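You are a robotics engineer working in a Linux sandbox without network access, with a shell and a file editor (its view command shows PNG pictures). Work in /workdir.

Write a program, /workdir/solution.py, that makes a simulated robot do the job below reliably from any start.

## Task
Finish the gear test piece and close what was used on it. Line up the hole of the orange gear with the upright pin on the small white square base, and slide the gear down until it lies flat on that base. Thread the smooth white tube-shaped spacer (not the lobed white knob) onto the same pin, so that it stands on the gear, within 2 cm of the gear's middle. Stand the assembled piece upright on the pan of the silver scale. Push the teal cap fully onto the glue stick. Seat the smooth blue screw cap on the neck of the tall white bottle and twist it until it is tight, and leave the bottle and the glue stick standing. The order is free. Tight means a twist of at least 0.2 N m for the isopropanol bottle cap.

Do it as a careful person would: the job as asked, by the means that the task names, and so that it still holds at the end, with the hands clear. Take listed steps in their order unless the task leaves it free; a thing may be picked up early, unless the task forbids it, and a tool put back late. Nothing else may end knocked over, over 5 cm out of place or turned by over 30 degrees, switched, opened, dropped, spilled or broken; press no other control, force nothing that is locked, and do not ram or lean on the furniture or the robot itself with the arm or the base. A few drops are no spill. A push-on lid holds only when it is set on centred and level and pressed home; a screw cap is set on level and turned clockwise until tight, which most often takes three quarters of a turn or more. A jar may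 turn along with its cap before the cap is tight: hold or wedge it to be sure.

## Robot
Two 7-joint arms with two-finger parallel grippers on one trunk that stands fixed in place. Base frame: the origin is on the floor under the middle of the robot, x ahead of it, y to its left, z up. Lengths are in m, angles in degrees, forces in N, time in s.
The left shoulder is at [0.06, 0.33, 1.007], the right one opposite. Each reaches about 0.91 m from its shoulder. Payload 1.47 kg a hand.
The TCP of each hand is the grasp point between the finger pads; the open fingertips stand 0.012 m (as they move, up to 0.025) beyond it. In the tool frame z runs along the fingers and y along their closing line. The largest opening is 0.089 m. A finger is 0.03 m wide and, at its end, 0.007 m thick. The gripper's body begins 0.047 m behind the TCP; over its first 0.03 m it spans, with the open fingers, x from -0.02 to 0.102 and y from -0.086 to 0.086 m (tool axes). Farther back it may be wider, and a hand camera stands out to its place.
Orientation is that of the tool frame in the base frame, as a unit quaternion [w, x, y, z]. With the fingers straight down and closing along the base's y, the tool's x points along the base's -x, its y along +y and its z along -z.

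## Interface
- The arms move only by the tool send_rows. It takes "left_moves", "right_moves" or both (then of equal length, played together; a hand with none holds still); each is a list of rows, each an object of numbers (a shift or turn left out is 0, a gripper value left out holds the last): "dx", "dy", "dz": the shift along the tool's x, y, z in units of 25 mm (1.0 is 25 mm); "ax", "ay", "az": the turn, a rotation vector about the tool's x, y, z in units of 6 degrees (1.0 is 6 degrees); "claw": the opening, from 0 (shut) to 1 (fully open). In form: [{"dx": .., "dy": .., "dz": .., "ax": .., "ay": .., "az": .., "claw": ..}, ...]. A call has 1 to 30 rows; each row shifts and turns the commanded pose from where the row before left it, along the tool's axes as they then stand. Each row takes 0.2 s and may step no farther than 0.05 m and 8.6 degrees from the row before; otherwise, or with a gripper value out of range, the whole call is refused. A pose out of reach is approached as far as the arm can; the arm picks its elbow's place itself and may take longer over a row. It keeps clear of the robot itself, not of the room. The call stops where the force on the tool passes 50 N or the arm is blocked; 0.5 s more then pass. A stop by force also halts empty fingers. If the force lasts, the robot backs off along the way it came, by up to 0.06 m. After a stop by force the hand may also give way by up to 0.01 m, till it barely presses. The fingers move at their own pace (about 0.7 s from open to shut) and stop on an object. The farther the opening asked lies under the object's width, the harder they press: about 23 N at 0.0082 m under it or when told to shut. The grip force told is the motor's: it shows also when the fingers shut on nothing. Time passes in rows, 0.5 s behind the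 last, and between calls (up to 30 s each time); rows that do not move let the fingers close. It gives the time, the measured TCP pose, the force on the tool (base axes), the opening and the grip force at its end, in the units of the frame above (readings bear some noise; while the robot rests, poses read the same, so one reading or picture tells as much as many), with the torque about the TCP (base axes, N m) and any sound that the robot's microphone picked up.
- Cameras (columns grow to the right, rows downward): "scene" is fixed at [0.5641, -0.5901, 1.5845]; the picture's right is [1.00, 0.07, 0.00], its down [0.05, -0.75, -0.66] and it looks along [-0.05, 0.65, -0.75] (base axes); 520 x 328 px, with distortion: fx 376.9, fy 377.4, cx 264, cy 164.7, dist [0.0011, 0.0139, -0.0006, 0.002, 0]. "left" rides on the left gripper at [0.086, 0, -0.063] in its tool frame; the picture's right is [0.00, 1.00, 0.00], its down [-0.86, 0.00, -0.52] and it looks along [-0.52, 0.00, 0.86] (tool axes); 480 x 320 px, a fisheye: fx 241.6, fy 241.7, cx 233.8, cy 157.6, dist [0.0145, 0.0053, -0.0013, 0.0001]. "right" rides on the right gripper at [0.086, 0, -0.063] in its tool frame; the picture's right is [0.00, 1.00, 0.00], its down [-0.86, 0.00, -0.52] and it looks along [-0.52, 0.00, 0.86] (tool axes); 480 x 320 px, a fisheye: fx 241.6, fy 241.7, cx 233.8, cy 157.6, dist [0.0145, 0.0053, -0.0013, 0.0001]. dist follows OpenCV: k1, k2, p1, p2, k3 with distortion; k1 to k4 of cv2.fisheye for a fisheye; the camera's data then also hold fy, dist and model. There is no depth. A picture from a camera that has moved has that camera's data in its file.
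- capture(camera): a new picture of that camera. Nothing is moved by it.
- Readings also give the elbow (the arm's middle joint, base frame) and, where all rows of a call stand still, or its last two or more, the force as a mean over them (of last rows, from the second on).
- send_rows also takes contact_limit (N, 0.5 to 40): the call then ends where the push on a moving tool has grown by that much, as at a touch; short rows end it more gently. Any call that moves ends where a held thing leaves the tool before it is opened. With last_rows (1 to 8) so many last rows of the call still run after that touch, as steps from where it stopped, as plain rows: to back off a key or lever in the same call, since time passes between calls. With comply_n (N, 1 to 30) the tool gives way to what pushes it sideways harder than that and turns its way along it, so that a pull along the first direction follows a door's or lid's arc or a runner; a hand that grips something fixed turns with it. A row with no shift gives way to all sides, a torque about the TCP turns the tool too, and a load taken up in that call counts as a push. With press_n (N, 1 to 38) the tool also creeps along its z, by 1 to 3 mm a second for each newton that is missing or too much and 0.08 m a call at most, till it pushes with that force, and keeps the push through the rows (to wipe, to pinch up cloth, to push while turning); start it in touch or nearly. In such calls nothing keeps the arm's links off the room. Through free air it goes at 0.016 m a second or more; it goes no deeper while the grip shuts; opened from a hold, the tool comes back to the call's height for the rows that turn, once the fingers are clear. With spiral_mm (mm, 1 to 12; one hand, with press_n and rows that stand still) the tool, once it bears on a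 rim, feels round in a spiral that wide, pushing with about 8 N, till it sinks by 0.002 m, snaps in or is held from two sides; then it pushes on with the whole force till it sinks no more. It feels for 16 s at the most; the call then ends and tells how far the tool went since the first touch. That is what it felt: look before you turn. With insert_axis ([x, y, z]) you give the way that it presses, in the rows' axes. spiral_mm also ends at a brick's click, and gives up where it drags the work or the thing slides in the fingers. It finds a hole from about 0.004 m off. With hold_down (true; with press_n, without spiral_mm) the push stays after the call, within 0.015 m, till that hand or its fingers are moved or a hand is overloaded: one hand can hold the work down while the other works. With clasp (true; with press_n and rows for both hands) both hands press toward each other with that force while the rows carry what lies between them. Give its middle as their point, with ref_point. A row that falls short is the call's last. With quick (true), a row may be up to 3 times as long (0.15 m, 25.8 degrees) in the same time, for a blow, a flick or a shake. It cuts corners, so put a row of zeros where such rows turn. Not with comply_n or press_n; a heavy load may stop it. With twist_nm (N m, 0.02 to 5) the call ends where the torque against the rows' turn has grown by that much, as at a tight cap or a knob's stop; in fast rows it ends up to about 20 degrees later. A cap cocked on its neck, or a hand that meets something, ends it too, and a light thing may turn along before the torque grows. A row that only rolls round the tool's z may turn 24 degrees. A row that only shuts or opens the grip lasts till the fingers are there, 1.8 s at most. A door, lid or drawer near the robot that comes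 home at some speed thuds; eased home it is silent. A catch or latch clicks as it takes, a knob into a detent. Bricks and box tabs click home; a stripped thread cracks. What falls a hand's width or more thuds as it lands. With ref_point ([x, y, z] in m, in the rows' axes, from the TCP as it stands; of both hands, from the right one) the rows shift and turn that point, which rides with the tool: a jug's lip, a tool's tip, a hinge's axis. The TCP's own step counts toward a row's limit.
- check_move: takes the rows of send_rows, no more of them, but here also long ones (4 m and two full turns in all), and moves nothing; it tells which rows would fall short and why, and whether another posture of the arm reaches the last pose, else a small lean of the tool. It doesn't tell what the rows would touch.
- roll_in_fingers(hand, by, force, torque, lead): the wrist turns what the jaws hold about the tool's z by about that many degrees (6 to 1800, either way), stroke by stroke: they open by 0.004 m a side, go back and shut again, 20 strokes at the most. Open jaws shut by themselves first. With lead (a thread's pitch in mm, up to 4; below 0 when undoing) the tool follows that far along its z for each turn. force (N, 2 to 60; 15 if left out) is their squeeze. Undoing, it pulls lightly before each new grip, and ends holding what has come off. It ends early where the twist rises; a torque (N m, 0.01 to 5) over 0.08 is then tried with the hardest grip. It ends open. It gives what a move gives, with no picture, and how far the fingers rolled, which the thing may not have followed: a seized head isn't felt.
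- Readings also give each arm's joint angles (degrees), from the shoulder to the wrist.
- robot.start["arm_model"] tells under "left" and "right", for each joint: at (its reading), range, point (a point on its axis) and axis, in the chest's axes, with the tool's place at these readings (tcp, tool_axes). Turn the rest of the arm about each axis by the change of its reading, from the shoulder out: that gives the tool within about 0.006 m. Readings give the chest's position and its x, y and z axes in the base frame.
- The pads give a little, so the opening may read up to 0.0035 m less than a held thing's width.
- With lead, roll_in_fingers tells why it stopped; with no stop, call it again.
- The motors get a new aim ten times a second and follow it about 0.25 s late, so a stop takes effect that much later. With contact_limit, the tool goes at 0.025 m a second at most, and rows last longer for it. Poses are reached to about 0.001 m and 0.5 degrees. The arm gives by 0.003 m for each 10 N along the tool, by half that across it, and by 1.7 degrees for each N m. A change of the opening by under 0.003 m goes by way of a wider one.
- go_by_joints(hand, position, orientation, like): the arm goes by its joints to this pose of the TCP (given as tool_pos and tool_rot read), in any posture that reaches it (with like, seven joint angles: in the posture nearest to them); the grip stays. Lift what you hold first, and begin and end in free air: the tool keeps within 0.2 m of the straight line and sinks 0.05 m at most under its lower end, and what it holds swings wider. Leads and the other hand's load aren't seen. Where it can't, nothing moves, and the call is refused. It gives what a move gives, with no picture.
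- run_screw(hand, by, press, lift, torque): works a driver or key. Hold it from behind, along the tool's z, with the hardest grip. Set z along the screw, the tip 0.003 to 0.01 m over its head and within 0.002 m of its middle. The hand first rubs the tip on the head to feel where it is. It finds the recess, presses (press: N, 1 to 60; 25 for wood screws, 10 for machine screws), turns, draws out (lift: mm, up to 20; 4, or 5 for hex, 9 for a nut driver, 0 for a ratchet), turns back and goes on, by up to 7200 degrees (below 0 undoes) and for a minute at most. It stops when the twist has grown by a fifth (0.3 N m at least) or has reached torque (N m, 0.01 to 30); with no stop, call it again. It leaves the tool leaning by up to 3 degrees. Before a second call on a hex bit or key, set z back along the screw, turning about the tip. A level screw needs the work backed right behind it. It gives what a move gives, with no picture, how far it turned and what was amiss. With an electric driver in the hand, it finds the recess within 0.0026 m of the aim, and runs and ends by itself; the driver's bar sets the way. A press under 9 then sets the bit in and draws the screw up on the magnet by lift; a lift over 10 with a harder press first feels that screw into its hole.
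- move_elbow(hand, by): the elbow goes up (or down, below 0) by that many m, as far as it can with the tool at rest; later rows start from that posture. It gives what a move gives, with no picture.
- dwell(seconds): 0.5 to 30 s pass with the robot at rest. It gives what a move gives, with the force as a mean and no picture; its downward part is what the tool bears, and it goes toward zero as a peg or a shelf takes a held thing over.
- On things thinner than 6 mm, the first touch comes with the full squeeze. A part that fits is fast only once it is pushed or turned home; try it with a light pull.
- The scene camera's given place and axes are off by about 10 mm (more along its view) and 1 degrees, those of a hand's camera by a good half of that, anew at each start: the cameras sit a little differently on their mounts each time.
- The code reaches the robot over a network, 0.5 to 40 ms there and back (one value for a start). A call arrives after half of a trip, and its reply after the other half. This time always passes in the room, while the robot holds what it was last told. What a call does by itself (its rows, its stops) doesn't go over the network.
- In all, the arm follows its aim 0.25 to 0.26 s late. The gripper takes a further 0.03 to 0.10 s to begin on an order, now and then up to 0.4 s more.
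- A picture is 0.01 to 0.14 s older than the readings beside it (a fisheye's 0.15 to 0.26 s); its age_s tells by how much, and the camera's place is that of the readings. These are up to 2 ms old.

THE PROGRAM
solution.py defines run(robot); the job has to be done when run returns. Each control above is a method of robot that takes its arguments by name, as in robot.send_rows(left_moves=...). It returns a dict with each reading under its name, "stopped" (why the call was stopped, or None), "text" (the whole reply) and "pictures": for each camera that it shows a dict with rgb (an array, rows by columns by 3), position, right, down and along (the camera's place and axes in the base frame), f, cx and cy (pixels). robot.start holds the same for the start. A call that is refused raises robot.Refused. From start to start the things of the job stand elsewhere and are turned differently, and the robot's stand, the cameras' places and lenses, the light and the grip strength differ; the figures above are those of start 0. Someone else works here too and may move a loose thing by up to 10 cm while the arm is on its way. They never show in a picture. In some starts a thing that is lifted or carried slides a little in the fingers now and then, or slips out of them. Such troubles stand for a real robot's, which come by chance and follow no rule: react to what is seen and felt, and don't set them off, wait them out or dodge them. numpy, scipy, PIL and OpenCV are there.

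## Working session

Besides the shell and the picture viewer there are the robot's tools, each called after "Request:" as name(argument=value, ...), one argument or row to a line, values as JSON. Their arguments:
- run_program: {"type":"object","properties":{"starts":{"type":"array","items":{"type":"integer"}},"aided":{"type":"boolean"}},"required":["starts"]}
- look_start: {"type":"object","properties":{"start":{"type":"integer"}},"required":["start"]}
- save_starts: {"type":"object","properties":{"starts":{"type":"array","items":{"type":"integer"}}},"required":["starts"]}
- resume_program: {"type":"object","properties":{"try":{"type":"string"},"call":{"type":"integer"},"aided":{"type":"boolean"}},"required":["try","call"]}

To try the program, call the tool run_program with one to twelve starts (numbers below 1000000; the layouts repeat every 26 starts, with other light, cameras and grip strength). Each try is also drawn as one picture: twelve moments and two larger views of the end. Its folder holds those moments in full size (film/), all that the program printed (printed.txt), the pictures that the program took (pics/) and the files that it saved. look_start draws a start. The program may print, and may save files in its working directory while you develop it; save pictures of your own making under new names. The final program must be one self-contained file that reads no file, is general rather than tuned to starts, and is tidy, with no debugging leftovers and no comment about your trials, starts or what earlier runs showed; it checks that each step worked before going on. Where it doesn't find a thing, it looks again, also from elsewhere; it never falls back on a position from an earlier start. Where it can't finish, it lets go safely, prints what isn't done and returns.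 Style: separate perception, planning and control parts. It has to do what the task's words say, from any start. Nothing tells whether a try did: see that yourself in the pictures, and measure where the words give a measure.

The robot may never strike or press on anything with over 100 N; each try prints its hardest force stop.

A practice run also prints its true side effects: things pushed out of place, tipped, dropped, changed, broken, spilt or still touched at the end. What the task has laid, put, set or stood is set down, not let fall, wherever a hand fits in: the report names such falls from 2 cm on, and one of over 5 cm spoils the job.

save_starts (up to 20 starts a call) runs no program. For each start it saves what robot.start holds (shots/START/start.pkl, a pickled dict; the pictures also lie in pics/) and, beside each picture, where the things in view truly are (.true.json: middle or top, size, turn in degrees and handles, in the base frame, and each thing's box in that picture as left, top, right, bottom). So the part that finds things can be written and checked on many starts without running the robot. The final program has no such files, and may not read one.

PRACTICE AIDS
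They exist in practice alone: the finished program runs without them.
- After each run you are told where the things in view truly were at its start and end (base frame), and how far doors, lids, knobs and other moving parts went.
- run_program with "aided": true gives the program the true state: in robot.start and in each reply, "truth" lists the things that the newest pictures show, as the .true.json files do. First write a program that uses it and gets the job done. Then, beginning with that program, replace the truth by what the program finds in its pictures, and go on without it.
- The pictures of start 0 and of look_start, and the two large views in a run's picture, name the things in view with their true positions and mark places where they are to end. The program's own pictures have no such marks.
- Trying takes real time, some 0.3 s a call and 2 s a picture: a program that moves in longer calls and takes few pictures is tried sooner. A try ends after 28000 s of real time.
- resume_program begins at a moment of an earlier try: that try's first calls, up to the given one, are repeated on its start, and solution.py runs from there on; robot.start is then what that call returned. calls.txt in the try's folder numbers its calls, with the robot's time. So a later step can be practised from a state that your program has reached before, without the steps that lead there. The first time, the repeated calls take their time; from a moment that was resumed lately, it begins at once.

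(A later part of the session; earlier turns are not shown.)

```bash
cd /workdir; cat src/p0_head.py src/p1_see.py
```

```text
"""Finish the gear test piece, stand it on the scale, cap the glue stick and the bottle.

Perception finds the things in the hand cameras' pictures, planning chooses hands, grasps
and routes, control moves the arms, and the job strings the checked steps together.
Lengths are in m, angles in degrees, forces in N.
"""
from dataclasses import dataclass, replace
from functools import cached_property, lru_cache, partial
from itertools import combinations, product

import cv2
import numpy as np
from scipy import ndimage
from scipy.optimize import least_squares
from scipy.spatial.transform import Rotation

# --------------------------------------------------------------------------------------
# Common ground: the things of the job and a little geometry
# --------------------------------------------------------------------------------------

HANDS = ("left", "right")
UP = np.array([0.0, 0.0, 1.0])
NOMINAL_BENCH_HEIGHT = 0.76
FULL_OPENING = 0.089


@dataclass(frozen=True)
class Shape:
    """A thing's size, and how wide it is and how far above its foot the fingers take it."""
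    radius: float
    height: float
    grip_width: float = 0.0
    grip_above: float = 0.0


SHAPES = {
    "gear": Shape(0.027, 0.016, 0.053, 0.003),
    "spacer": Shape(0.015, 0.025, 0.030, 0.006),
    "axle": Shape(0.042, 0.045, 0.060, 0.0012),
    "glue cap": Shape(0.0125, 0.028, 0.025, 0.008),
    "glue stick": Shape(0.0125, 0.087, 0.025, 0.040),
    "bottle cap": Shape(0.017, 0.016, 0.034, 0.003),
    "bottle": Shape(0.035, 0.183, 0.029, 0.168),
    "scale": Shape(0.139, 0.018),
}
BASE_SIDE, BASE_HEIGHT = 0.060, 0.007
SCALE_SIDES, SCALE_CORNER = (0.22, 0.17), 0.025
RECTANGLES = {"axle": (BASE_SIDE, BASE_SIDE), "scale": SCALE_SIDES}
CAPS = ("glue cap", "bottle cap")

# Each part's carrier, and the height of the part's foot over the carrier's when it is home.
SEATS = {
    "gear": ("axle", BASE_HEIGHT),
    "spacer": ("axle", BASE_HEIGHT + SHAPES["gear"].height),
    "glue cap": ("glue stick", 0.068),
    "bottle cap": ("bottle", 0.172),
}

# How a part may come to rest after a slip, as its lean and the height of its middle: loose,
# or, for the spacer, on the pin while the piece leans on the scale's rim.
LOOSE_ATTITUDES = {
    "spacer": ((90.0, 0.015), (72.0, 0.019), (45.0, 0.0195), (30.0, 0.018), (15.0, 0.016),
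               (0.0, 0.0355)),
    "glue cap": ((90.0, 0.0125),),
    "bottle cap": ((90.0, 0.017),),
}
PINNED_ATTITUDES = {"spacer": ((15.0, 0.043), (23.0, 0.046), (31.0, 0.048))}
LYING_LEAN, UPSIDE_DOWN = 60.0, 180.0


class Trouble(Exception):
    """A step did not go as planned and may be tried again."""


@dataclass(frozen=True)
class Place:
    """Where a thing stands: the middle of its foot, and its turn about the vertical."""
    foot: np.ndarray
    yaw: float = 0.0


@dataclass(frozen=True)
class Askew:
    """A part out of its upright stand: its middle, and whither and how far its top leans."""
    name: str
    middle: np.ndarray
    yaw: float
    lean: float

    def height_after(self, turn):
        """How high its middle is over its lowest point once it is turned so far towards upright."""
        shape, lean = SHAPES[self.name], np.radians(self.lean - abs(turn))
        return shape.radius * abs(np.sin(lean)) + shape.height / 2 * abs(np.cos(lean))


@dataclass(frozen=True)
class Pose:
    """A tool pose with level jaws: fingers down, turned by yaw, tilted towards the camera."""
    point: np.ndarray
    yaw: float
    tilt: float = 0.0

    @cached_property
    def axes(self):
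        return Rotation.from_euler("ZY", [self.yaw, 180.0 + self.tilt], degrees=True).as_matrix()

    def shifted(self, shift):
        return replace(self, point=self.point + shift)

    def at_height(self, height):
        return self.shifted(UP * (height - self.point[2]))

    def towards(self, other, share):
        return Pose(self.point + share * (other.point - self.point),
                    self.yaw + share * (other.yaw - self.yaw),
                    self.tilt + share * (other.tilt - self.tilt))


@dataclass(frozen=True)
class Load:
    """What a hand holds: its foot in the tool frame, and the tool's tilt and yaw against it.

    Where the camera first saw the foot is kept too, so that a later slide can be told.
    """
    name: str
    foot: np.ndarray
    tilt: float = 0.0
    turn: float = 0.0
    seen: np.ndarray = None

    @classmethod
    def taken(cls, name, place, grasp):
        return cls(name, (place.foot - grasp.point) @ grasp.axes, grasp.tilt, place.yaw - grasp.yaw)

    def pose_for(self, foot, yaw):
        pose = Pose(foot, yaw, self.tilt)
        return pose.shifted(-pose.axes @ self.foot)

    def place_at(self, pose):
        return Place(pose.point + pose.axes @ self.foot, pose.yaw + self.turn)

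    @property
    def below(self):
        return self.pose_for(np.zeros(3), 0.0).point[2]

    @property
    def points(self):
        return self.foot + circle(SHAPES[self.name].radius, 12) @ Pose(UP, 0.0, self.tilt).axes


def unit(vectors):
    return vectors / np.maximum(np.linalg.norm(vectors, axis=-1, keepdims=True), 1e-12)


def heading(angle):
    """The level unit vectors at these angles from the base's x."""
    angle = np.radians(angle)
    return np.stack([np.cos(angle), np.sin(angle), np.zeros_like(angle)], -1)


def circle(radius, count=36):
    return radius * heading(np.arange(count) * 360.0 / count)


def yaw_turn(yaw):
    return Rotation.from_euler("z", yaw, degrees=True).as_matrix()


def level_distance(a, b):
    return np.linalg.norm((a - b)[..., :2], axis=-1)


def other_hand(hand):
    return HANDS[1 - HANDS.index(hand)]


def fingertip_length(opening):
    """How far the fingertips stand beyond the TCP; they swing forward as they shut."""
    return np.sqrt(0.055 ** 2 - (opening / 2 - 0.009) ** 2) - 0.0298


# --------------------------------------------------------------------------------------
# Perception: camera calibration, a search by colour, and outlines fitted to edges
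# --------------------------------------------------------------------------------------

CAMERA_IN_TOOL = np.array([0.0862, 0.0, -0.063])
CAMERA_AXES = Rotation.from_euler("YZ", [-31.14, 90.0], degrees=True).as_matrix()
WORK_AREA = ((0.2, 1.0), (-0.6, 0.75))
WITHIN_REACH = ((0.24, 0.74), (-0.55, 0.65))
SEARCH_RADIUS = 0.2
MAP_CELL, TEXTURE_CELL = 0.0025, 0.00125
DEPTH_DOUBT, CROSS_DOUBT = 0.0027, 0.0007
FAIR_FIT, GOOD_FIT, ASKEW_FIT = 0.33, 0.5, 0.6

# A cap's open end is patchier than this, seen from the side and from above.
OPEN_FROM_SIDE, OPEN_FROM_ABOVE = 0.08, 0.14

# Other round white things pass for the spacer unless more is asked of it.
LEAST_FIT = {"spacer": 0.72}

# Mixes of red, green and blue that are high on things of these colours.
LIGHT, DARK = (0.1, 0.3, 0.6), (-0.4, -0.3, -0.3)
ORANGE, BLUE, TEAL = (0.9, 0.4, -0.8), (-0.8, 0.0, 0.8), (-0.9, 0.9, 0.0)

# An outline shows where the camera sees one of its faces: the wall's outer or inner side
# (1 or -1), or the upper or lower end (1 or -1).
ALL_ROUND, NEAR, FAR, UPPER_HOLE, LOWER_HOLE = (1, 1), (1, -1), (-1, 0), (0, 1), (0, -1)


def camera_axes(picture):
    return Rotation.from_matrix(np.array([picture[key] for key in ("right", "down", "along")]).T
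                                ).as_matrix()


def tool_frame_of(picture):
    """The TCP and the tool's axes that go with a hand camera's picture."""
    axes = camera_axes(picture) @ CAMERA_AXES.T
    return np.array(picture["position"]) - axes @ CAMERA_IN_TOOL, axes


def ramp(values, start, end):
    return np.clip((values - start) / (end - start), 0.0, 1.0)


def area_around(point, reach):
    return [(middle - reach, middle + reach) for middle in point[:2]]


def level_grid(cell, height, area=WORK_AREA):
    x, y = np.meshgrid(*(np.arange(low, high, cell) for low, high in area), indexing="ij")
    return np.stack([x, y, np.full_like(x, height)], -1).astype(np.float32)


def read(image, pixels, interpolation=cv2.INTER_LINEAR):
    """An image's values at a table of pixel positions; zero outside the image."""
    return cv2.remap(image, pixels.astype(np.float32), None, interpolation)


class View:
    """A hand camera's picture with the camera's corrected pose."""

    def __init__(self, hand, picture, opening):
        self.hand, self.picture = hand, picture
        self.tool_point, self.tool_axes = tool_frame_of(picture)
        self.given_point, self.given_axes = np.array(picture["position"]), camera_axes(picture)
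        self.point, self.axes = self.given_point, self.given_axes
        self.colour = cv2.GaussianBlur(picture["rgb"].astype(np.float32), (0, 0), 0.6)
        self.wood = np.zeros(3)
        self.opening = opening

    def correct(self, mount):
        """Apply the shift and turn by which the camera really sits on its mount."""
        self.point = self.given_point + self.given_axes @ mount[:3]
        self.axes = self.given_axes @ Rotation.from_rotvec(mount[3:]).as_matrix()

    def project(self, points):
        local = (points - self.point) @ self.axes
        aside = np.hypot(local[..., 0], local[..., 1])
        angle = np.minimum(np.arctan2(aside, local[..., 2]), 1.6)
        lens = self.picture
        stretch = angle * np.polyval([*lens["dist"][3::-1], 1.0], angle ** 2) / (aside + 1e-9)
        bent = local[..., :2] * stretch[..., None]
        return bent * [lens["f"], lens["fy"]] + [lens["cx"], lens["cy"]]

    def without(self, mask, solids):
        """The mask with the pictures of these convex solids cut out."""
        mask = mask.copy()
        for corners in solids:
            hull = cv2.convexHull(np.round(self.project(corners)).astype(np.int32))
            cv2.fillConvexPoly(mask, hull, 0)
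            cv2.polylines(mask, [hull], True, 0, 4)
        return mask

    @cached_property
    def open_pixels(self):
        """1 where the picture shows the room, 0 at its border and on the hand itself."""
        rows, columns = np.indices(self.colour.shape[:2])
        lens, jaw = self.picture, self.opening / 2
        mask = np.hypot(columns - lens["cx"], rows - lens["cy"]) < 255
        mask &= (rows > 3) & (rows < 0.92 * len(rows))
        mask &= (columns > 3) & (columns < columns.max() - 3)
        boxes = [((-0.016, 0.016), (jaw, jaw + 0.013), (-0.03, fingertip_length(self.opening))),
                 ((-0.018, 0.018), (jaw, jaw + 0.045), (-0.06, -0.035))]
        solids = [self.tool_point + np.array(list(product(*box))) * [1, side, 1] @ self.tool_axes.T
                  for box in boxes for side in (1, -1)]
        return self.without(mask.astype(np.uint8), solids)

    @cached_property
    def tones(self):
        """Blueness, greenness and brightness, on a log scale that takes out the shading."""
        red, green, blue = np.moveaxis(np.log(self.colour + 4.0), -1, 0)
        return np.stack([blue - red, green - (red + blue) / 2, (red + green + blue) / 3], -1)

    @cached_property
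    def classes(self):
        """How well each pixel fits each colour, judged against the bench's wood."""
        blue, green, bright = np.moveaxis(self.tones - self.wood, -1, 0)
        grey = ramp(blue, 0.35, 0.6) * ramp(blue, 1.2, 1.0) * ramp(np.abs(green), 0.2, 0.1)
        wood = ramp(blue, -0.4, -0.28) * ramp(blue, 0.5, 0.35) * ramp(np.abs(green), 0.14, 0.08)
        warmth = self.colour @ ORANGE
        classes = {
            "wood": wood,
            "orange": ramp(warmth / np.median(warmth[wood >= 0.5 * wood.max()]).clip(20), 1.0, 1.7),
            "dark": ramp(bright, 0.1, -0.4),
            "grey": grey * ramp(bright, -0.9, -0.5),
            "white": grey * ramp(bright, -0.1, 0.3),
            "blue": ramp(blue, 1.0, 1.4) * ramp(green, 0.2, 0.1),
            "teal": ramp(blue, 0.7, 1.1) * ramp(green, 0.14, 0.25)}
        return {name: image.astype(np.float32) for name, image in classes.items()}

    def steepness(self, points):
        """The cosine of the angle from the vertical under which the points are seen."""
        return unit(self.point - points)[..., 2]


def bench_texture(view, grid):
    """The view laid flat on the bench and evened out, and where it can be trusted."""
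    pixels = view.project(grid)
    flat = read(np.ascontiguousarray(view.tones[..., 2]), pixels, cv2.INTER_CUBIC)
    fine = cv2.GaussianBlur(flat, (0, 0), 1.2) - cv2.GaussianBlur(flat, (0, 0), 6)
    fine /= np.sqrt(cv2.GaussianBlur(fine * fine, (0, 0), 10)) + 0.004
    usable = read(view.open_pixels, pixels, cv2.INTER_NEAREST) * (view.steepness(grid) > 0.62)
    return np.clip(128 + 45 * fine, 0, 255).astype(np.uint8), cv2.erode(usable, np.ones((25, 25)))


def matched_rays(views, height, levels):
    """Pairs of rays, in camera axes, that show the same patch in two views of one camera."""
    grid = level_grid(TEXTURE_CELL, height)
    textures = [bench_texture(view, grid) for view in views]
    corners = [cv2.goodFeaturesToTrack(image, 500, 0.03, 12, mask=usable, blockSize=15)
               for image, usable in textures]
    matches = []
    for a, b in combinations(range(len(views)), 2):
        if views[a].hand != views[b].hand or corners[a] is None:
            continue
        here = corners[a][read(textures[b][1], corners[a], cv2.INTER_NEAREST)[:, 0] > 0]
        if len(here) < 5:
            continue
        there, found, misfit = cv2.calcOpticalFlowPyrLK(
            textures[a][0], textures[b][0], here, None, winSize=(23, 23), maxLevel=levels)
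        good = (found[:, 0] > 0) & (misfit[:, 0] < 20)
        spots = [grid[0, 0] + TEXTURE_CELL * cells[good, 0, ::-1] @ np.eye(2, 3)
                 for cells in (here, there)]
        matches.append([(view, unit(spot - view.point) @ view.axes)
                        for view, spot in zip((views[a], views[b]), spots)])
    return matches


def calibrate(views):
    """Find each camera's mount and the bench's height, so that all views agree on the bench.

    A patch above the bench is displaced only along its parallax, so the two directions are
    judged apart and such a patch still counts across it.
    """
    def apply(values):
        mounts = dict(zip(HANDS, values[1:].reshape(2, 6)))
        for view in views:
            view.correct(mounts[view.hand])
        return mounts

    def misfits(values, matches, tolerance):
        apply(values)
        gaps = []
        for pair in matches:
            slopes = [(rays := local @ view.axes.T) / rays[:, 2:] for view, local in pair]
            hits = [view.point + slope * (values[0] - view.point[2])
                    for (view, _), slope in zip(pair, slopes)]
            gap, parallax = hits[0] - hits[1], unit(slopes[0] - slopes[1])
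            gaps += [np.sum(gap * parallax, -1), np.cross(gap, parallax)[:, 2]]
        gaps = np.concatenate(gaps) / tolerance
        return np.concatenate([np.sign(gaps) * np.sqrt(np.log1p(gaps ** 2)),
                               values[1:] / np.tile(np.repeat([0.005, 0.01], 3), 2)])

    values = np.concatenate([[NOMINAL_BENCH_HEIGHT], np.zeros(12)])
    for levels, tolerances in ((2, (0.004, 0.001)), (1, (0.001, 0.0003))):
< truncated lines 376-590 >
...ount = total + np.tanh(6 * fall / level).sum(1), count + len(points)
            if total.max() / count > best[0]:
                best = (total.max() / count, foot + shifts[total.argmax()], yaw)
        return best[1:]

    def edge_offsets(self, view, pixels, normals, mixes):
        """How far outward, in pixels, each point's edge lies, and how clear it is (0 to 1)."""
        steps = np.arange(-2.5, 2.51, 0.25)
        across = pixels + steps[:, None, None] * normals
        fall, level = self.contrast(view, across, normals, mixes, 0.8)
        peak, steepest = fall.argmax(0), fall.max(0)
        top = np.maximum(fall - 0.7 * steepest, 0.0) * (np.abs(steps[:, None] - steps[peak]) < 1.3)
        clear = ramp(steepest / level.mean(0), 0.025, 0.09) * (peak > 0) * (peak < len(steps) - 1)
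        return steps @ top / (top.sum(0) + 1e-9), clear

    def fine(self, foot, yaw, free_height=False):
        """The fitted place and the share of the outline that was found there.

        Blur makes an edge look a little wider or narrower than it is, so each edge may swell,
        unless the height is wanted: that shows only in the edges' size.
        """
        stiffness = np.diag([0.3, 0.3, 0.01 if free_height else 1e6, 0.01 if self.period else 1e6]
                            + [1e6 if free_height else 6.0] * self.owners.shape[1])
        swells, quality = np.zeros(self.owners.shape[1]), 0.0
        for tolerance in (1.5, 1.0, 0.7, 0.5, 0.5):
            found = []
            for view, shown, points, normals in self.samples(foot, yaw):
                pixels = view.project(points)
                nudges = [*(0.001 * np.eye(3)), np.radians(1.0) * np.cross(UP, points - foot)]
                slopes = [np.sum((view.project(points + nudge) - pixels) * normals, -1)
                          for nudge in nudges]
                found.append((np.column_stack([*slopes, self.owners[shown]]),
                              *self.edge_offsets(view, pixels, normals, self.mixes[shown])))
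            if sum(len(rows) for rows, _, _ in found) < 0.25 * len(self.points):
                return Place(foot, yaw), 0.0
            rows, offsets, clears = map(np.concatenate, zip(*found))
            weights = clears / (1 + ((offsets - rows[:, 4:] @ swells) / tolerance) ** 2)
            weighted = rows.T * weights
            step = np.linalg.solve(weighted @ rows + stiffness, weighted @ offsets)
            foot, yaw, swells = foot + 0.001 * step[:3], yaw + step[3], step[4:]
            quality = np.mean(clears * (np.abs(offsets - rows @ step) < 1.0))
        return Place(foot, yaw), quality


def outline_tangents(points):
    """Unit tangents of a closed outline, each from the nearer neighbours only."""
    ahead = np.roll(points, -1, 0) - points
    links = unit(ahead) * (np.linalg.norm(ahead, axis=-1, keepdims=True)
                           < 1.3 * np.median(np.linalg.norm(ahead, axis=-1)) + 0.001)
    return unit(links + np.roll(links, 1, 0))


def shift_grid(reach, step, *directions):
    ticks = np.arange(-reach, reach + step / 2, step)
    return np.array(list(product(ticks, repeat=len(directions)))) @ np.array(directions)


def solid(name, foot):
    """Points whose hull is the thing, taken as an upright cylinder."""
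    ring = foot + circle(SHAPES[name].radius, 16)
    return np.vstack([ring, ring + UP * SHAPES[name].height])


def measure(look, foot, views, reach, covers=()):
    """The place, within reach of this foot, that best fits the edges, and the fit's quality."""
    fit = OutlineFit(look, views, covers)
    return fit.fine(*fit.coarse(foot, shift_grid(reach, max(0.001, reach / 8), *np.eye(3)[:2])))


def measure_load(load, view):
    """The load as it sits in the fingers now; a slide along the line of sight shows least well.

    The jaws centre a load, so an offset seen across them is the camera's own error. It is
    kept, as the camera makes the same error with the carrier.
    """
    fit = OutlineFit(HELD_LOOKS.get(load.name, LOOKS[load.name]), [view])
    expected = view.tool_point + view.tool_axes @ load.foot
    sight = unit(expected + UP * SHAPES[load.name].height / 2 - view.point)
    shifts = shift_grid(0.0182, 0.0007, view.tool_axes[:, 2])
    shifts = (shifts[:, None] + shift_grid(0.0045, 0.0015, view.tool_axes[:, 0])).reshape(-1, 3)
    place, quality = fit.fine(*fit.coarse(expected, shifts), free_height=True)
    if quality < FAIR_FIT:
        return load
    seen = (place.foot - view.tool_point) @ view.tool_axes
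    if load.seen is None:
        across = np.clip(seen, -0.001, 0.001) * [0, 1, 0]
        return replace(load, foot=load.foot + across, seen=seen)
    slide, sight = (seen - load.seen) * [1, 0, 1], sight @ view.tool_axes
    if np.hypot(slide @ sight / DEPTH_DOUBT, np.cross(slide, sight)[1] / CROSS_DOUBT) < 1:
        return load
    return replace(load, foot=load.foot + slide, seen=seen)


def patchiness(cap, middle, outward, views):
    """How unevenly one end of a cap is shaded; an end that no view shows counts as in doubt."""
    centre, spreads = middle + outward * SHAPES[cap].height / 2, []
    disc = shift_grid(0.8, 0.1, *np.eye(2))
    disc = disc[np.hypot(*disc.T) < 0.81]
    slopes = np.column_stack([disc, np.ones(len(disc))])
    for view in views:
        sight = unit(view.point - centre)
        across, facing = unit(np.cross(outward, sight)), sight @ outward
        spokes = SHAPES[cap].radius * np.array([across, facing * np.cross(outward, across)])
        pixels = view.project(centre + disc @ spokes)[None]
        if facing > 0.25 and read(view.open_pixels, pixels, cv2.INTER_NEAREST).all():
            shades = read(view.tones, pixels)[0, :, 2]
            spreads.append(np.std(shades - slopes @ np.linalg.lstsq(slopes, shades, rcond=None)[0]))
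    return np.mean(spreads or OPEN_FROM_SIDE)


def with_closed_top(askew, views):
    """A lying cap with its closed end counted as its top."""
    top, bottom = (patchiness(askew.name, askew.middle, heading(askew.yaw + turn), views)
                   for turn in (0.0, 180.0))
    return replace(askew, yaw=askew.yaw + 180.0) if top > bottom else askew


class Cameras:
    """What has been learnt of the hand cameras; it turns their pictures into views."""

    def __init__(self):
        self.mounts = {hand: np.zeros(6) for hand in HANDS}
        self.woods = {hand: np.zeros(3) for hand in HANDS}

    def view(self, hand, picture, opening):
        view = View(hand, picture, opening)
        view.correct(self.mounts[hand])
        view.wood = self.woods[hand]
        return view

    def calibrate(self, views):
        """Learn the mounts and the wood's colour from views of the bench; returns its height."""
        height, self.mounts = calibrate(views)
        for hand in HANDS:
            own = [view for view in views if view.hand == hand]
            tones = np.concatenate([view.tones[view.open_pixels > 0] for view in own])
            self.woods[hand] = np.median(tones[(tones[:, 0] < -0.45) & (tones[:, 2] > 3.5)], axis=0)
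            for view in own:
                view.wood = self.woods[hand]
        return height


class Scene:
    """Where the things stand, which of them sit on each other, and which are in a hand."""

    def __init__(self, height):
        self.height = height
        self.bench = None
        self.places = {}
        self.carried = set()
        self.confirmed = {}
        self.refuted = {name: [] for name in SHAPES}

    def top(self, name):
        return self.places[name].foot[2] + SHAPES[name].height

    def middle(self, name):
        return self.places[name].foot + UP * SHAPES[name].height / 2

    def beside(self, name, points):
        """How far the points lie outside the thing's footprint."""
        place = self.places[name]
        if name not in RECTANGLES:
            return level_distance(points, place.foot) - SHAPES[name].radius
        local = (points - place.foot) @ yaw_turn(place.yaw)
        return np.max(np.abs(local[..., :2]) - np.array(RECTANGLES[name]) / 2, axis=-1)

    def distance(self, name, points):
        """How far the points lie from the thing; the pin counts as wide as the spacer."""
        foot, beside = self.places[name].foot, self.beside(name, points)
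        above = points[..., 2] - self.top(name)
        if name != "axle":
            return np.maximum(beside, above)
        return np.minimum(np.maximum(beside, points[..., 2] - foot[2] - BASE_HEIGHT),
                          np.maximum(level_distance(points, foot) - SHAPES["spacer"].radius, above))

    def away_from_scale(self, point):
        """The level direction in which the point lies from the scale's rim."""
        turn = yaw_turn(self.places["scale"].yaw)
        local = ((point - self.places["scale"].foot) @ turn)[:2]
        half = np.array(SCALE_SIDES) / 2 - SCALE_CORNER
        return turn[:, :2] @ unit(local - np.clip(local, -half, half))

    def ground(self, point):
        """The point of the bench, or of the scale's pan, that lies under this one."""
        on_pan = "scale" in self.places and self.beside("scale", point) < 0
        return np.array([*point[:2], self.top("scale") if on_pan else self.height])

    def seat(self, part):
        carrier, height = SEATS[part]
        return self.places[carrier].foot + UP * height

    def seated(self, part):
        return (part in SEATS and part in self.places and SEATS[part][0] in self.places
                and np.linalg.norm(self.places[part].foot - self.seat(part)) < 0.005)

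    def pile(self, name):
        """The thing with all that it sits on or carries, from the bottom up."""
        bottom = SEATS[name][0] if self.seated(name) else name
        return [bottom] + [part for part in SEATS if SEATS[part][0] == bottom and self.seated(part)]

    def move(self, name, place):
        """Note where a thing has been put or seen from close by; its pile goes with it."""
        shift = place.foot - self.places[name].foot
        for other in self.pile(name):
            self.confirmed[other] = self.places[other].foot + shift
            self.places[other] = replace(self.places[other], foot=self.confirmed[other])
        self.places[name] = place

    def covers(self, name):
        """Solids that hide some of the thing from above."""
        pile = self.pile(name)
        return [solid(part, self.places[part].foot) for part in pile[pile.index(name) + 1:]]

    def locate(self, name, view, covers=()):
        """The thing's place in a view, near where it is thought to be, and the fit's quality."""
        return measure(look_of(name, self.seated(name)), self.places[name].foot, [view], 0.008,
                       [*self.covers(name), *covers])

    def credit(self, name, foot):
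        """A find counts less in the clutter, and where a closer look has shown nothing."""
        doubts = sum(level_distance(foot, refuted) < 0.007 for refuted in self.refuted[name])
        if self.bench and name != "scale" and self.bench.clutter_distance(foot) == 0:
            doubts += 1
        return 0.4 ** doubts

    def grounds(self, name, near):
        """The (height, area) of each ground on which to seek it, anywhere or near a point."""
        if name == "scale":
            return [(self.height, WORK_AREA)]
        anywhere = near is None
        grounds = [(self.height, WITHIN_REACH if anywhere else area_around(near, SEARCH_RADIUS))]
        if "scale" in self.places and (anywhere or self.beside("scale", near) < SEARCH_RADIUS / 2):
            grounds.append((self.top("scale"), area_around(self.places["scale"].foot, 0.11)))
        return grounds

    def find(self, name, views, near):
        """The thing's likeliest place, loose or seated, or None."""
        lifts = [0.0, SEATS[name][1]] if name in SEATS else [0.0]
        best = (0.1, None)
        for (ground, area), lift in product(self.grounds(name, near), lifts):
            for score, foot in colour_candidates(LOOKS[name], views, ground + lift, area):
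                if name != "scale" and abs(self.ground(foot)[2] - ground) > 0.001:
                    continue
                score = min(score, 1.0) * self.credit(name, foot)
                if score > max(best[0], 0.2):
                    place, quality = measure(look_of(name, lift > 0), foot, views,
                                             0.015 if name == "scale" else 0.005)
                    if quality > LEAST_FIT.get(name, GOOD_FIT) and score * quality > best[0]:
                        best = (score * quality, place)
                if best[0] > 0.7:
                    return best[1]
        return best[1]

    def find_askew(self, name, views, near, attitudes):
        """The part in one of these attitudes, each a lean and a height of its middle, or None."""
        bench, area = self.grounds(name, near)[0]
        shifts, best = shift_grid(0.008, 0.002, *np.eye(3)[:2]), (ASKEW_FIT, None)
        for lean, height in attitudes:
            look = askew_look(name, lean)
            fit = OutlineFit(look, views)
            for score, middle in colour_candidates(look, views, bench + height, area, 5):
                if score < 0.3:
                    break
                place, quality = fit.fine(*fit.coarse(middle, shifts), free_height=True)
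                if quality > best[0] and len(list(fit.samples(place.foot, place.yaw))) > 1:
                    best = (quality, Askew(name, place.foot, place.yaw, lean))
        return with_closed_top(best[1], views) if best[1] and name in CAPS else best[1]

    def is_upside_down(self, name, view):
        return (name in CAPS and not self.seated(name)
                and patchiness(name, self.middle(name), UP, [view]) > OPEN_FROM_ABOVE)

    def recognise(self, name, views, near=None):
        """Find the thing anew, and what sat on it, from the top down; False if one is missing."""
        pile, found = self.pile(name), {}
        for sought in reversed(pile[pile.index(name):]):
            found[sought] = place = self.find(sought, views, near)
            if place is None:
                return False
            ground = self.ground(place.foot)
            if sought in SEATS and place.foot[2] > ground[2] + 0.003:
                carrier = SEATS[sought][0]
                if sought == "spacer":
                    seat, covers = ground + UP * BASE_HEIGHT, [solid(sought, place.foot)]
                    found["gear"], quality = measure(look_of("gear", seated=True), seat, views,
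                                                     0.002, covers)
                    if quality < FAIR_FIT:
                        return False
                covers = [solid(part, place.foot) for part, place in found.items()]
                beneath, _ = measure(look_of(carrier), ground, views, 0.002, covers)
                found[carrier] = Place(ground, beneath.yaw)
                break
        self.places.update(found)
        return True
```

```bash
cd /workdir; sed -n 195,412p src/p1_see.py
```

```text
        matches = matched_rays(views, values[0], levels)
        for tolerance in tolerances:
            values = least_squares(misfits, values, args=(matches, tolerance), x_scale=0.001,
                                   max_nfev=15).x
        apply(values)
    return values[0], apply(values)


def colour_map(views, colour, grid):
    """How much each cell of a level grid looks like the colour, over all views that show it."""
    total, weight = 0.0, 1e-3
    for view in views:
        pixels = view.project(grid)
        shown = read(view.open_pixels, pixels, cv2.INTER_NEAREST) * view.steepness(grid) ** 4
        total, weight = total + shown * read(view.classes[colour], pixels), weight + shown
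    return (total / weight).astype(np.float32)


class Bench:
    """The bench top: its outline and where clutter lies on it."""

    def __init__(self, scene, views):
        self.grid = level_grid(MAP_CELL, scene.height)
        wood = (cv2.blur(colour_map(views, "wood", self.grid), (3, 3)) > 0.4).astype(np.uint8)
        patches, _ = ndimage.label(cv2.morphologyEx(wood, cv2.MORPH_OPEN, np.ones((7, 7))))
        largest = patches == 1 + np.argmax(np.bincount(patches.ravel())[1:])
        outline = cv2.convexHull(cv2.findNonZero(largest.astype(np.uint8)))
        top = cv2.fillConvexPoly(np.zeros_like(wood), outline, 1)
        clutter = cv2.erode(top, np.ones((9, 9))) > wood
        for name in scene.places:
            clutter &= scene.beside(name, self.grid) > 0.006 + 0.3 * SHAPES[name].height
        clutter = cv2.morphologyEx(clutter.astype(np.uint8), cv2.MORPH_OPEN, np.ones((4, 4)))
        self.from_edge = ndimage.distance_transform_edt(top) * MAP_CELL
        self.from_clutter = ndimage.distance_transform_edt(clutter == 0) * MAP_CELL

    def cell(self, points):
        cells = np.round((points - self.grid[0, 0])[..., :2] / MAP_CELL).astype(int)
        return tuple(np.moveaxis(np.clip(cells, 0, np.array(self.from_edge.shape) - 1), -1, 0))

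    def clutter_distance(self, points):
        return self.from_clutter[self.cell(points)]

    def is_under(self, point):
        return self.from_edge[self.cell(point)] > 0.01

    def spots(self, margin):
        """Points of the top that lie at least this far from its edge."""
        return self.grid[::4, ::4][self.from_edge[::4, ::4] > margin].astype(float)


@dataclass(frozen=True)
class Edge:
    """A closed anticlockwise outline; the mix of red, green and blue is higher inside it."""
    points: np.ndarray
    mix: tuple
    faces: tuple = ALL_ROUND


@dataclass(frozen=True)
class Look:
    """A thing's looks: rings (colour, height, inner radius, outer radius, weight) and edges.

    The edges repeat after a turn by the period, which is 0 for a round thing.
    """
    rings: tuple
    edges: tuple
    period: float = 0.0
    on_any_shade: bool = False
    lean: float = 0.0


def rim(radius, height, mix, faces=ALL_ROUND, count=40):
    return Edge(circle(radius, count) + UP * height, mix, faces)


def rounded_rectangle(sides, corner, height, mix):
    half = np.array([*sides, 0.0]) / 2
    turns = [[1, 1, 0], [-1, 1, 0], [-1, -1, 0], [1, -1, 0], [1, 1, 0]] * half
    lines = []
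    for start, end in zip(turns, turns[1:]):
        cut = corner * unit(end - start)
        lines.append(np.linspace(start + cut, end - cut, 20))
    return Edge(np.concatenate(lines) + UP * height, mix)


def teeth(root, tip, count, height, mix):
    angles = np.arange(8 * count) * 360.0 / (8 * count)
    radii = np.interp(np.cos(np.radians(count * angles)), (-0.5, 0.65), (root, tip))
    return Edge(radii[:, None] * heading(angles) + UP * height, mix)


LOOKS = {
    "gear": Look((("orange", 0.016, 0.007, 0.021, 0.7), ("orange", 0.016, 0.031, 0.038, -0.7),
                  ("dark", 0.016, 0.0, 0.002, 0.6), ("dark", 0.016, 0.008, 0.020, -1.0)),
                 (teeth(0.0232, 0.027, 18, 0.016, ORANGE), rim(0.0047, 0.016, DARK)), period=20.0),
    "spacer": Look((("white", 0.025, 0.007, 0.014, 1.0), ("white", 0.025, 0.019, 0.025, -0.7),
                    ("white", 0.025, 0.0, 0.003, -0.4)),
                   (rim(0.015, 0.025, LIGHT), rim(0.0058, 0.025, DARK))),
    "axle": Look((("white", 0.007, 0.0, 0.030, 1.0), ("white", 0.007, 0.044, 0.052, -1.0)),
                 (rounded_rectangle((BASE_SIDE, BASE_SIDE), 0.003, BASE_HEIGHT, LIGHT),),
                 period=90.0, on_any_shade=True),
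    "glue cap": Look((("teal", 0.028, 0.0, 0.011, 1.0), ("teal", 0.028, 0.018, 0.024, -1.0)),
                     (rim(0.0122, 0.028, TEAL), rim(0.0121, 0.0, TEAL, NEAR))),
    "glue stick": Look((("white", 0.087, 0.0, 0.008, 0.6), ("white", 0.068, 0.0, 0.011, 0.5),
                        ("white", 0.087, 0.018, 0.026, -0.7)),
                       (rim(0.0082, 0.087, LIGHT), rim(0.0124, 0.068, LIGHT, NEAR),
                        rim(0.0124, 0.0, DARK, NEAR, 20))),
    "bottle cap": Look((("blue", 0.016, 0.0, 0.015, 1.0), ("blue", 0.016, 0.021, 0.028, -1.0)),
                       (rim(0.0166, 0.016, BLUE), rim(0.0165, 0.0, BLUE, NEAR))),
    "bottle": Look((("grey", 0.14, 0.0, 0.030, 0.6), ("wood", 0.0, 0.045, 0.06, 0.3),
                    ("wood", 0.0, 0.0, 0.03, -0.5), ("blue", 0.166, 0.014, 0.019, 1.5)),
                   (rim(0.0128, 0.183, DARK), rim(0.017, 0.165, BLUE, NEAR, 60))),
    "scale": Look((("grey", 0.018, 0.0, 0.085, 1.0), ("wood", 0.018, 0.13, 0.15, 0.7)),
                  (rounded_rectangle(SCALE_SIDES, SCALE_CORNER, 0.018, (-0.8, 0.0, 1.0)),),
                  period=180.0),
}

# The pin fills the seated gear's hole, and the seated cap runs into the blue ring on the neck.
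SEATED_EDGES = {
    "gear": LOOKS["gear"].edges[:1],
    "bottle cap": (rim(0.0166, 0.016, BLUE, FAR), rim(0.017, -0.007, BLUE, NEAR)),
}

# In the fingers' shadow the spacer is now lighter, now darker than what lies behind it.
HELD_LOOKS = {
    "spacer": replace(LOOKS["spacer"], on_any_shade=True,
                      edges=(*LOOKS["spacer"].edges, rim(0.015, 0.0, LIGHT, NEAR))),
}


def look_of(name, seated=False):
    look = LOOKS[name]
    return replace(look, edges=SEATED_EDGES.get(name, look.edges)) if seated else look


def askew_look(name, lean):
    """The part about its middle, with its top tipped by this angle."""
    radius, half, rings = SHAPES[name].radius, SHAPES[name].height / 2, LOOKS[name].rings
    edges, colour = (rim(radius, half, LIGHT), rim(radius, -half, LIGHT, NEAR)), rings[0][0]
    if name == "spacer":
        edges += (rim(0.0058, half, DARK, UPPER_HOLE, 20), rim(0.0058, -half, DARK, LOWER_HOLE, 20))
        colour = "grey"
    if lean > LYING_LEAN:
        rings = ((colour, 0.0, 0.0, 0.011, 1.0), (colour, 0.0, 0.025, 0.031, -0.6))
    else:
        rings = tuple((colour, half, *rest) for colour, _, *rest in rings)
    period = {0.0: 0.0, 90.0: 180.0}.get(lean, 360.0)
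    return Look(rings, edges, period, on_any_shade=True, lean=lean)


def colour_candidates(look, views, floor, area, count=4):
    """The best (score, foot) pairs for a thing that stands at this height within the area."""
    border = max(ring[3] for ring in look.rings)
    area = [(low - border, high + border) for low, high in area]
    maps, score = {}, 0.0
    for colour, height, inner, outer, weight in look.rings:
        if (colour, height) not in maps:
            grid = level_grid(MAP_CELL, floor + height, area)
            maps[colour, height] = colour_map(views, colour, grid)
        reach = int(outer / MAP_CELL) + 1
        radii = MAP_CELL * np.hypot(*np.mgrid[-reach:reach + 1, -reach:reach + 1])
        kernel = ((radii >= inner) & (radii <= outer)).astype(np.float32)
        score = score + weight * cv2.filter2D(maps[colour, height], -1, kernel / kernel.sum())
    inside = (slice(int(border / MAP_CELL), -int(border / MAP_CELL)),) * 2
    score, feet = score[inside], level_grid(MAP_CELL, floor, area)[inside].astype(float)
    peaks = score == ndimage.maximum_filter(score, 9)
    return [(score[peaks][k], feet[peaks][k]) for k in np.argsort(-score[peaks])[:count]]


class OutlineFit:
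    """Fits a thing's edges to views, first by a grid search and then to a fraction of a pixel."""

    def __init__(self, look, views, covers=()):
        edges, self.period, self.on_any_shade = look.edges, look.period, look.on_any_shade
        self.views = [(view, view.without(view.open_pixels, covers)) for view in views]
        self.points = np.concatenate([edge.points for edge in edges])
        self.tangents = np.concatenate([outline_tangents(edge.points) for edge in edges])
        self.owners = np.repeat(np.eye(len(edges)), [len(edge.points) for edge in edges], axis=0)
        self.mixes = self.owners @ [edge.mix for edge in edges]
        self.faces = self.owners @ [edge.faces for edge in edges]
        self.lean = Rotation.from_euler("y", look.lean, degrees=True).as_matrix()

    def samples(self, foot, yaw):
        """For each view: which edge points it shows, their places and outward picture normals."""
        turn = yaw_turn(yaw) @ self.lean
        points, tangents = foot + self.points @ turn.T, self.tangents @ turn.T
        walls = np.cross(tangents, turn[:, 2])
        for view, mask in self.views:
            pixels = view.project(points)
            along = unit(view.project(points + 1e-4 * tangents) - pixels)
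            sights = unit(view.point - points)
            facing = np.column_stack([np.sum(walls * sights, -1), sights @ turn[:, 2]])
            shown = read(mask, pixels[None], cv2.INTER_NEAREST)[0] > 0
            shown &= (sights[:, 2] > 0.45) & np.any(self.faces * facing > (0.025, 0.3), -1)
            if shown.any():
                yield view, shown, points[shown], along[shown, ::-1] * [-1, 1]

    def contrast(self, view, pixels, normals, mixes, span):
        """The fall of the colour mix across the edge, and the brightness there."""
        inner, outer = (read(view.colour, pixels + side * span * normals) for side in (-1, 1))
        brightness = 30.0 + np.mean(inner + outer, -1) / 2
        if self.on_any_shade:
            return 0.6 * np.linalg.norm(inner - outer, axis=-1), brightness
        return np.sum((inner - outer) * mixes, -1), brightness

    def coarse(self, foot, shifts):
        """The (foot, yaw), over these shifts and all yaws, at which the edges stand out most."""
        best = (-np.inf, foot, 0.0)
        step = np.degrees(0.0016 / np.linalg.norm(self.points[:, :2], axis=-1).max()) + 0.5
        for yaw in np.arange(0.0, max(self.period, step), step):
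            total, count = np.zeros(len(shifts)), 1
            for view, shown, points, normals in self.samples(foot, yaw):
                pixels = view.project(points + shifts[:, None])
                fall, level = self.contrast(view, pixels, normals, self.mixes[shown], 1.3)
                total, count = total + np.tanh(6 * fall / level).sum(1), count + len(points)
            if total.max() / count > best[0]:
                best = (total.max() / count, foot + shifts[total.argmax()], yaw)
        return best[1:]
```

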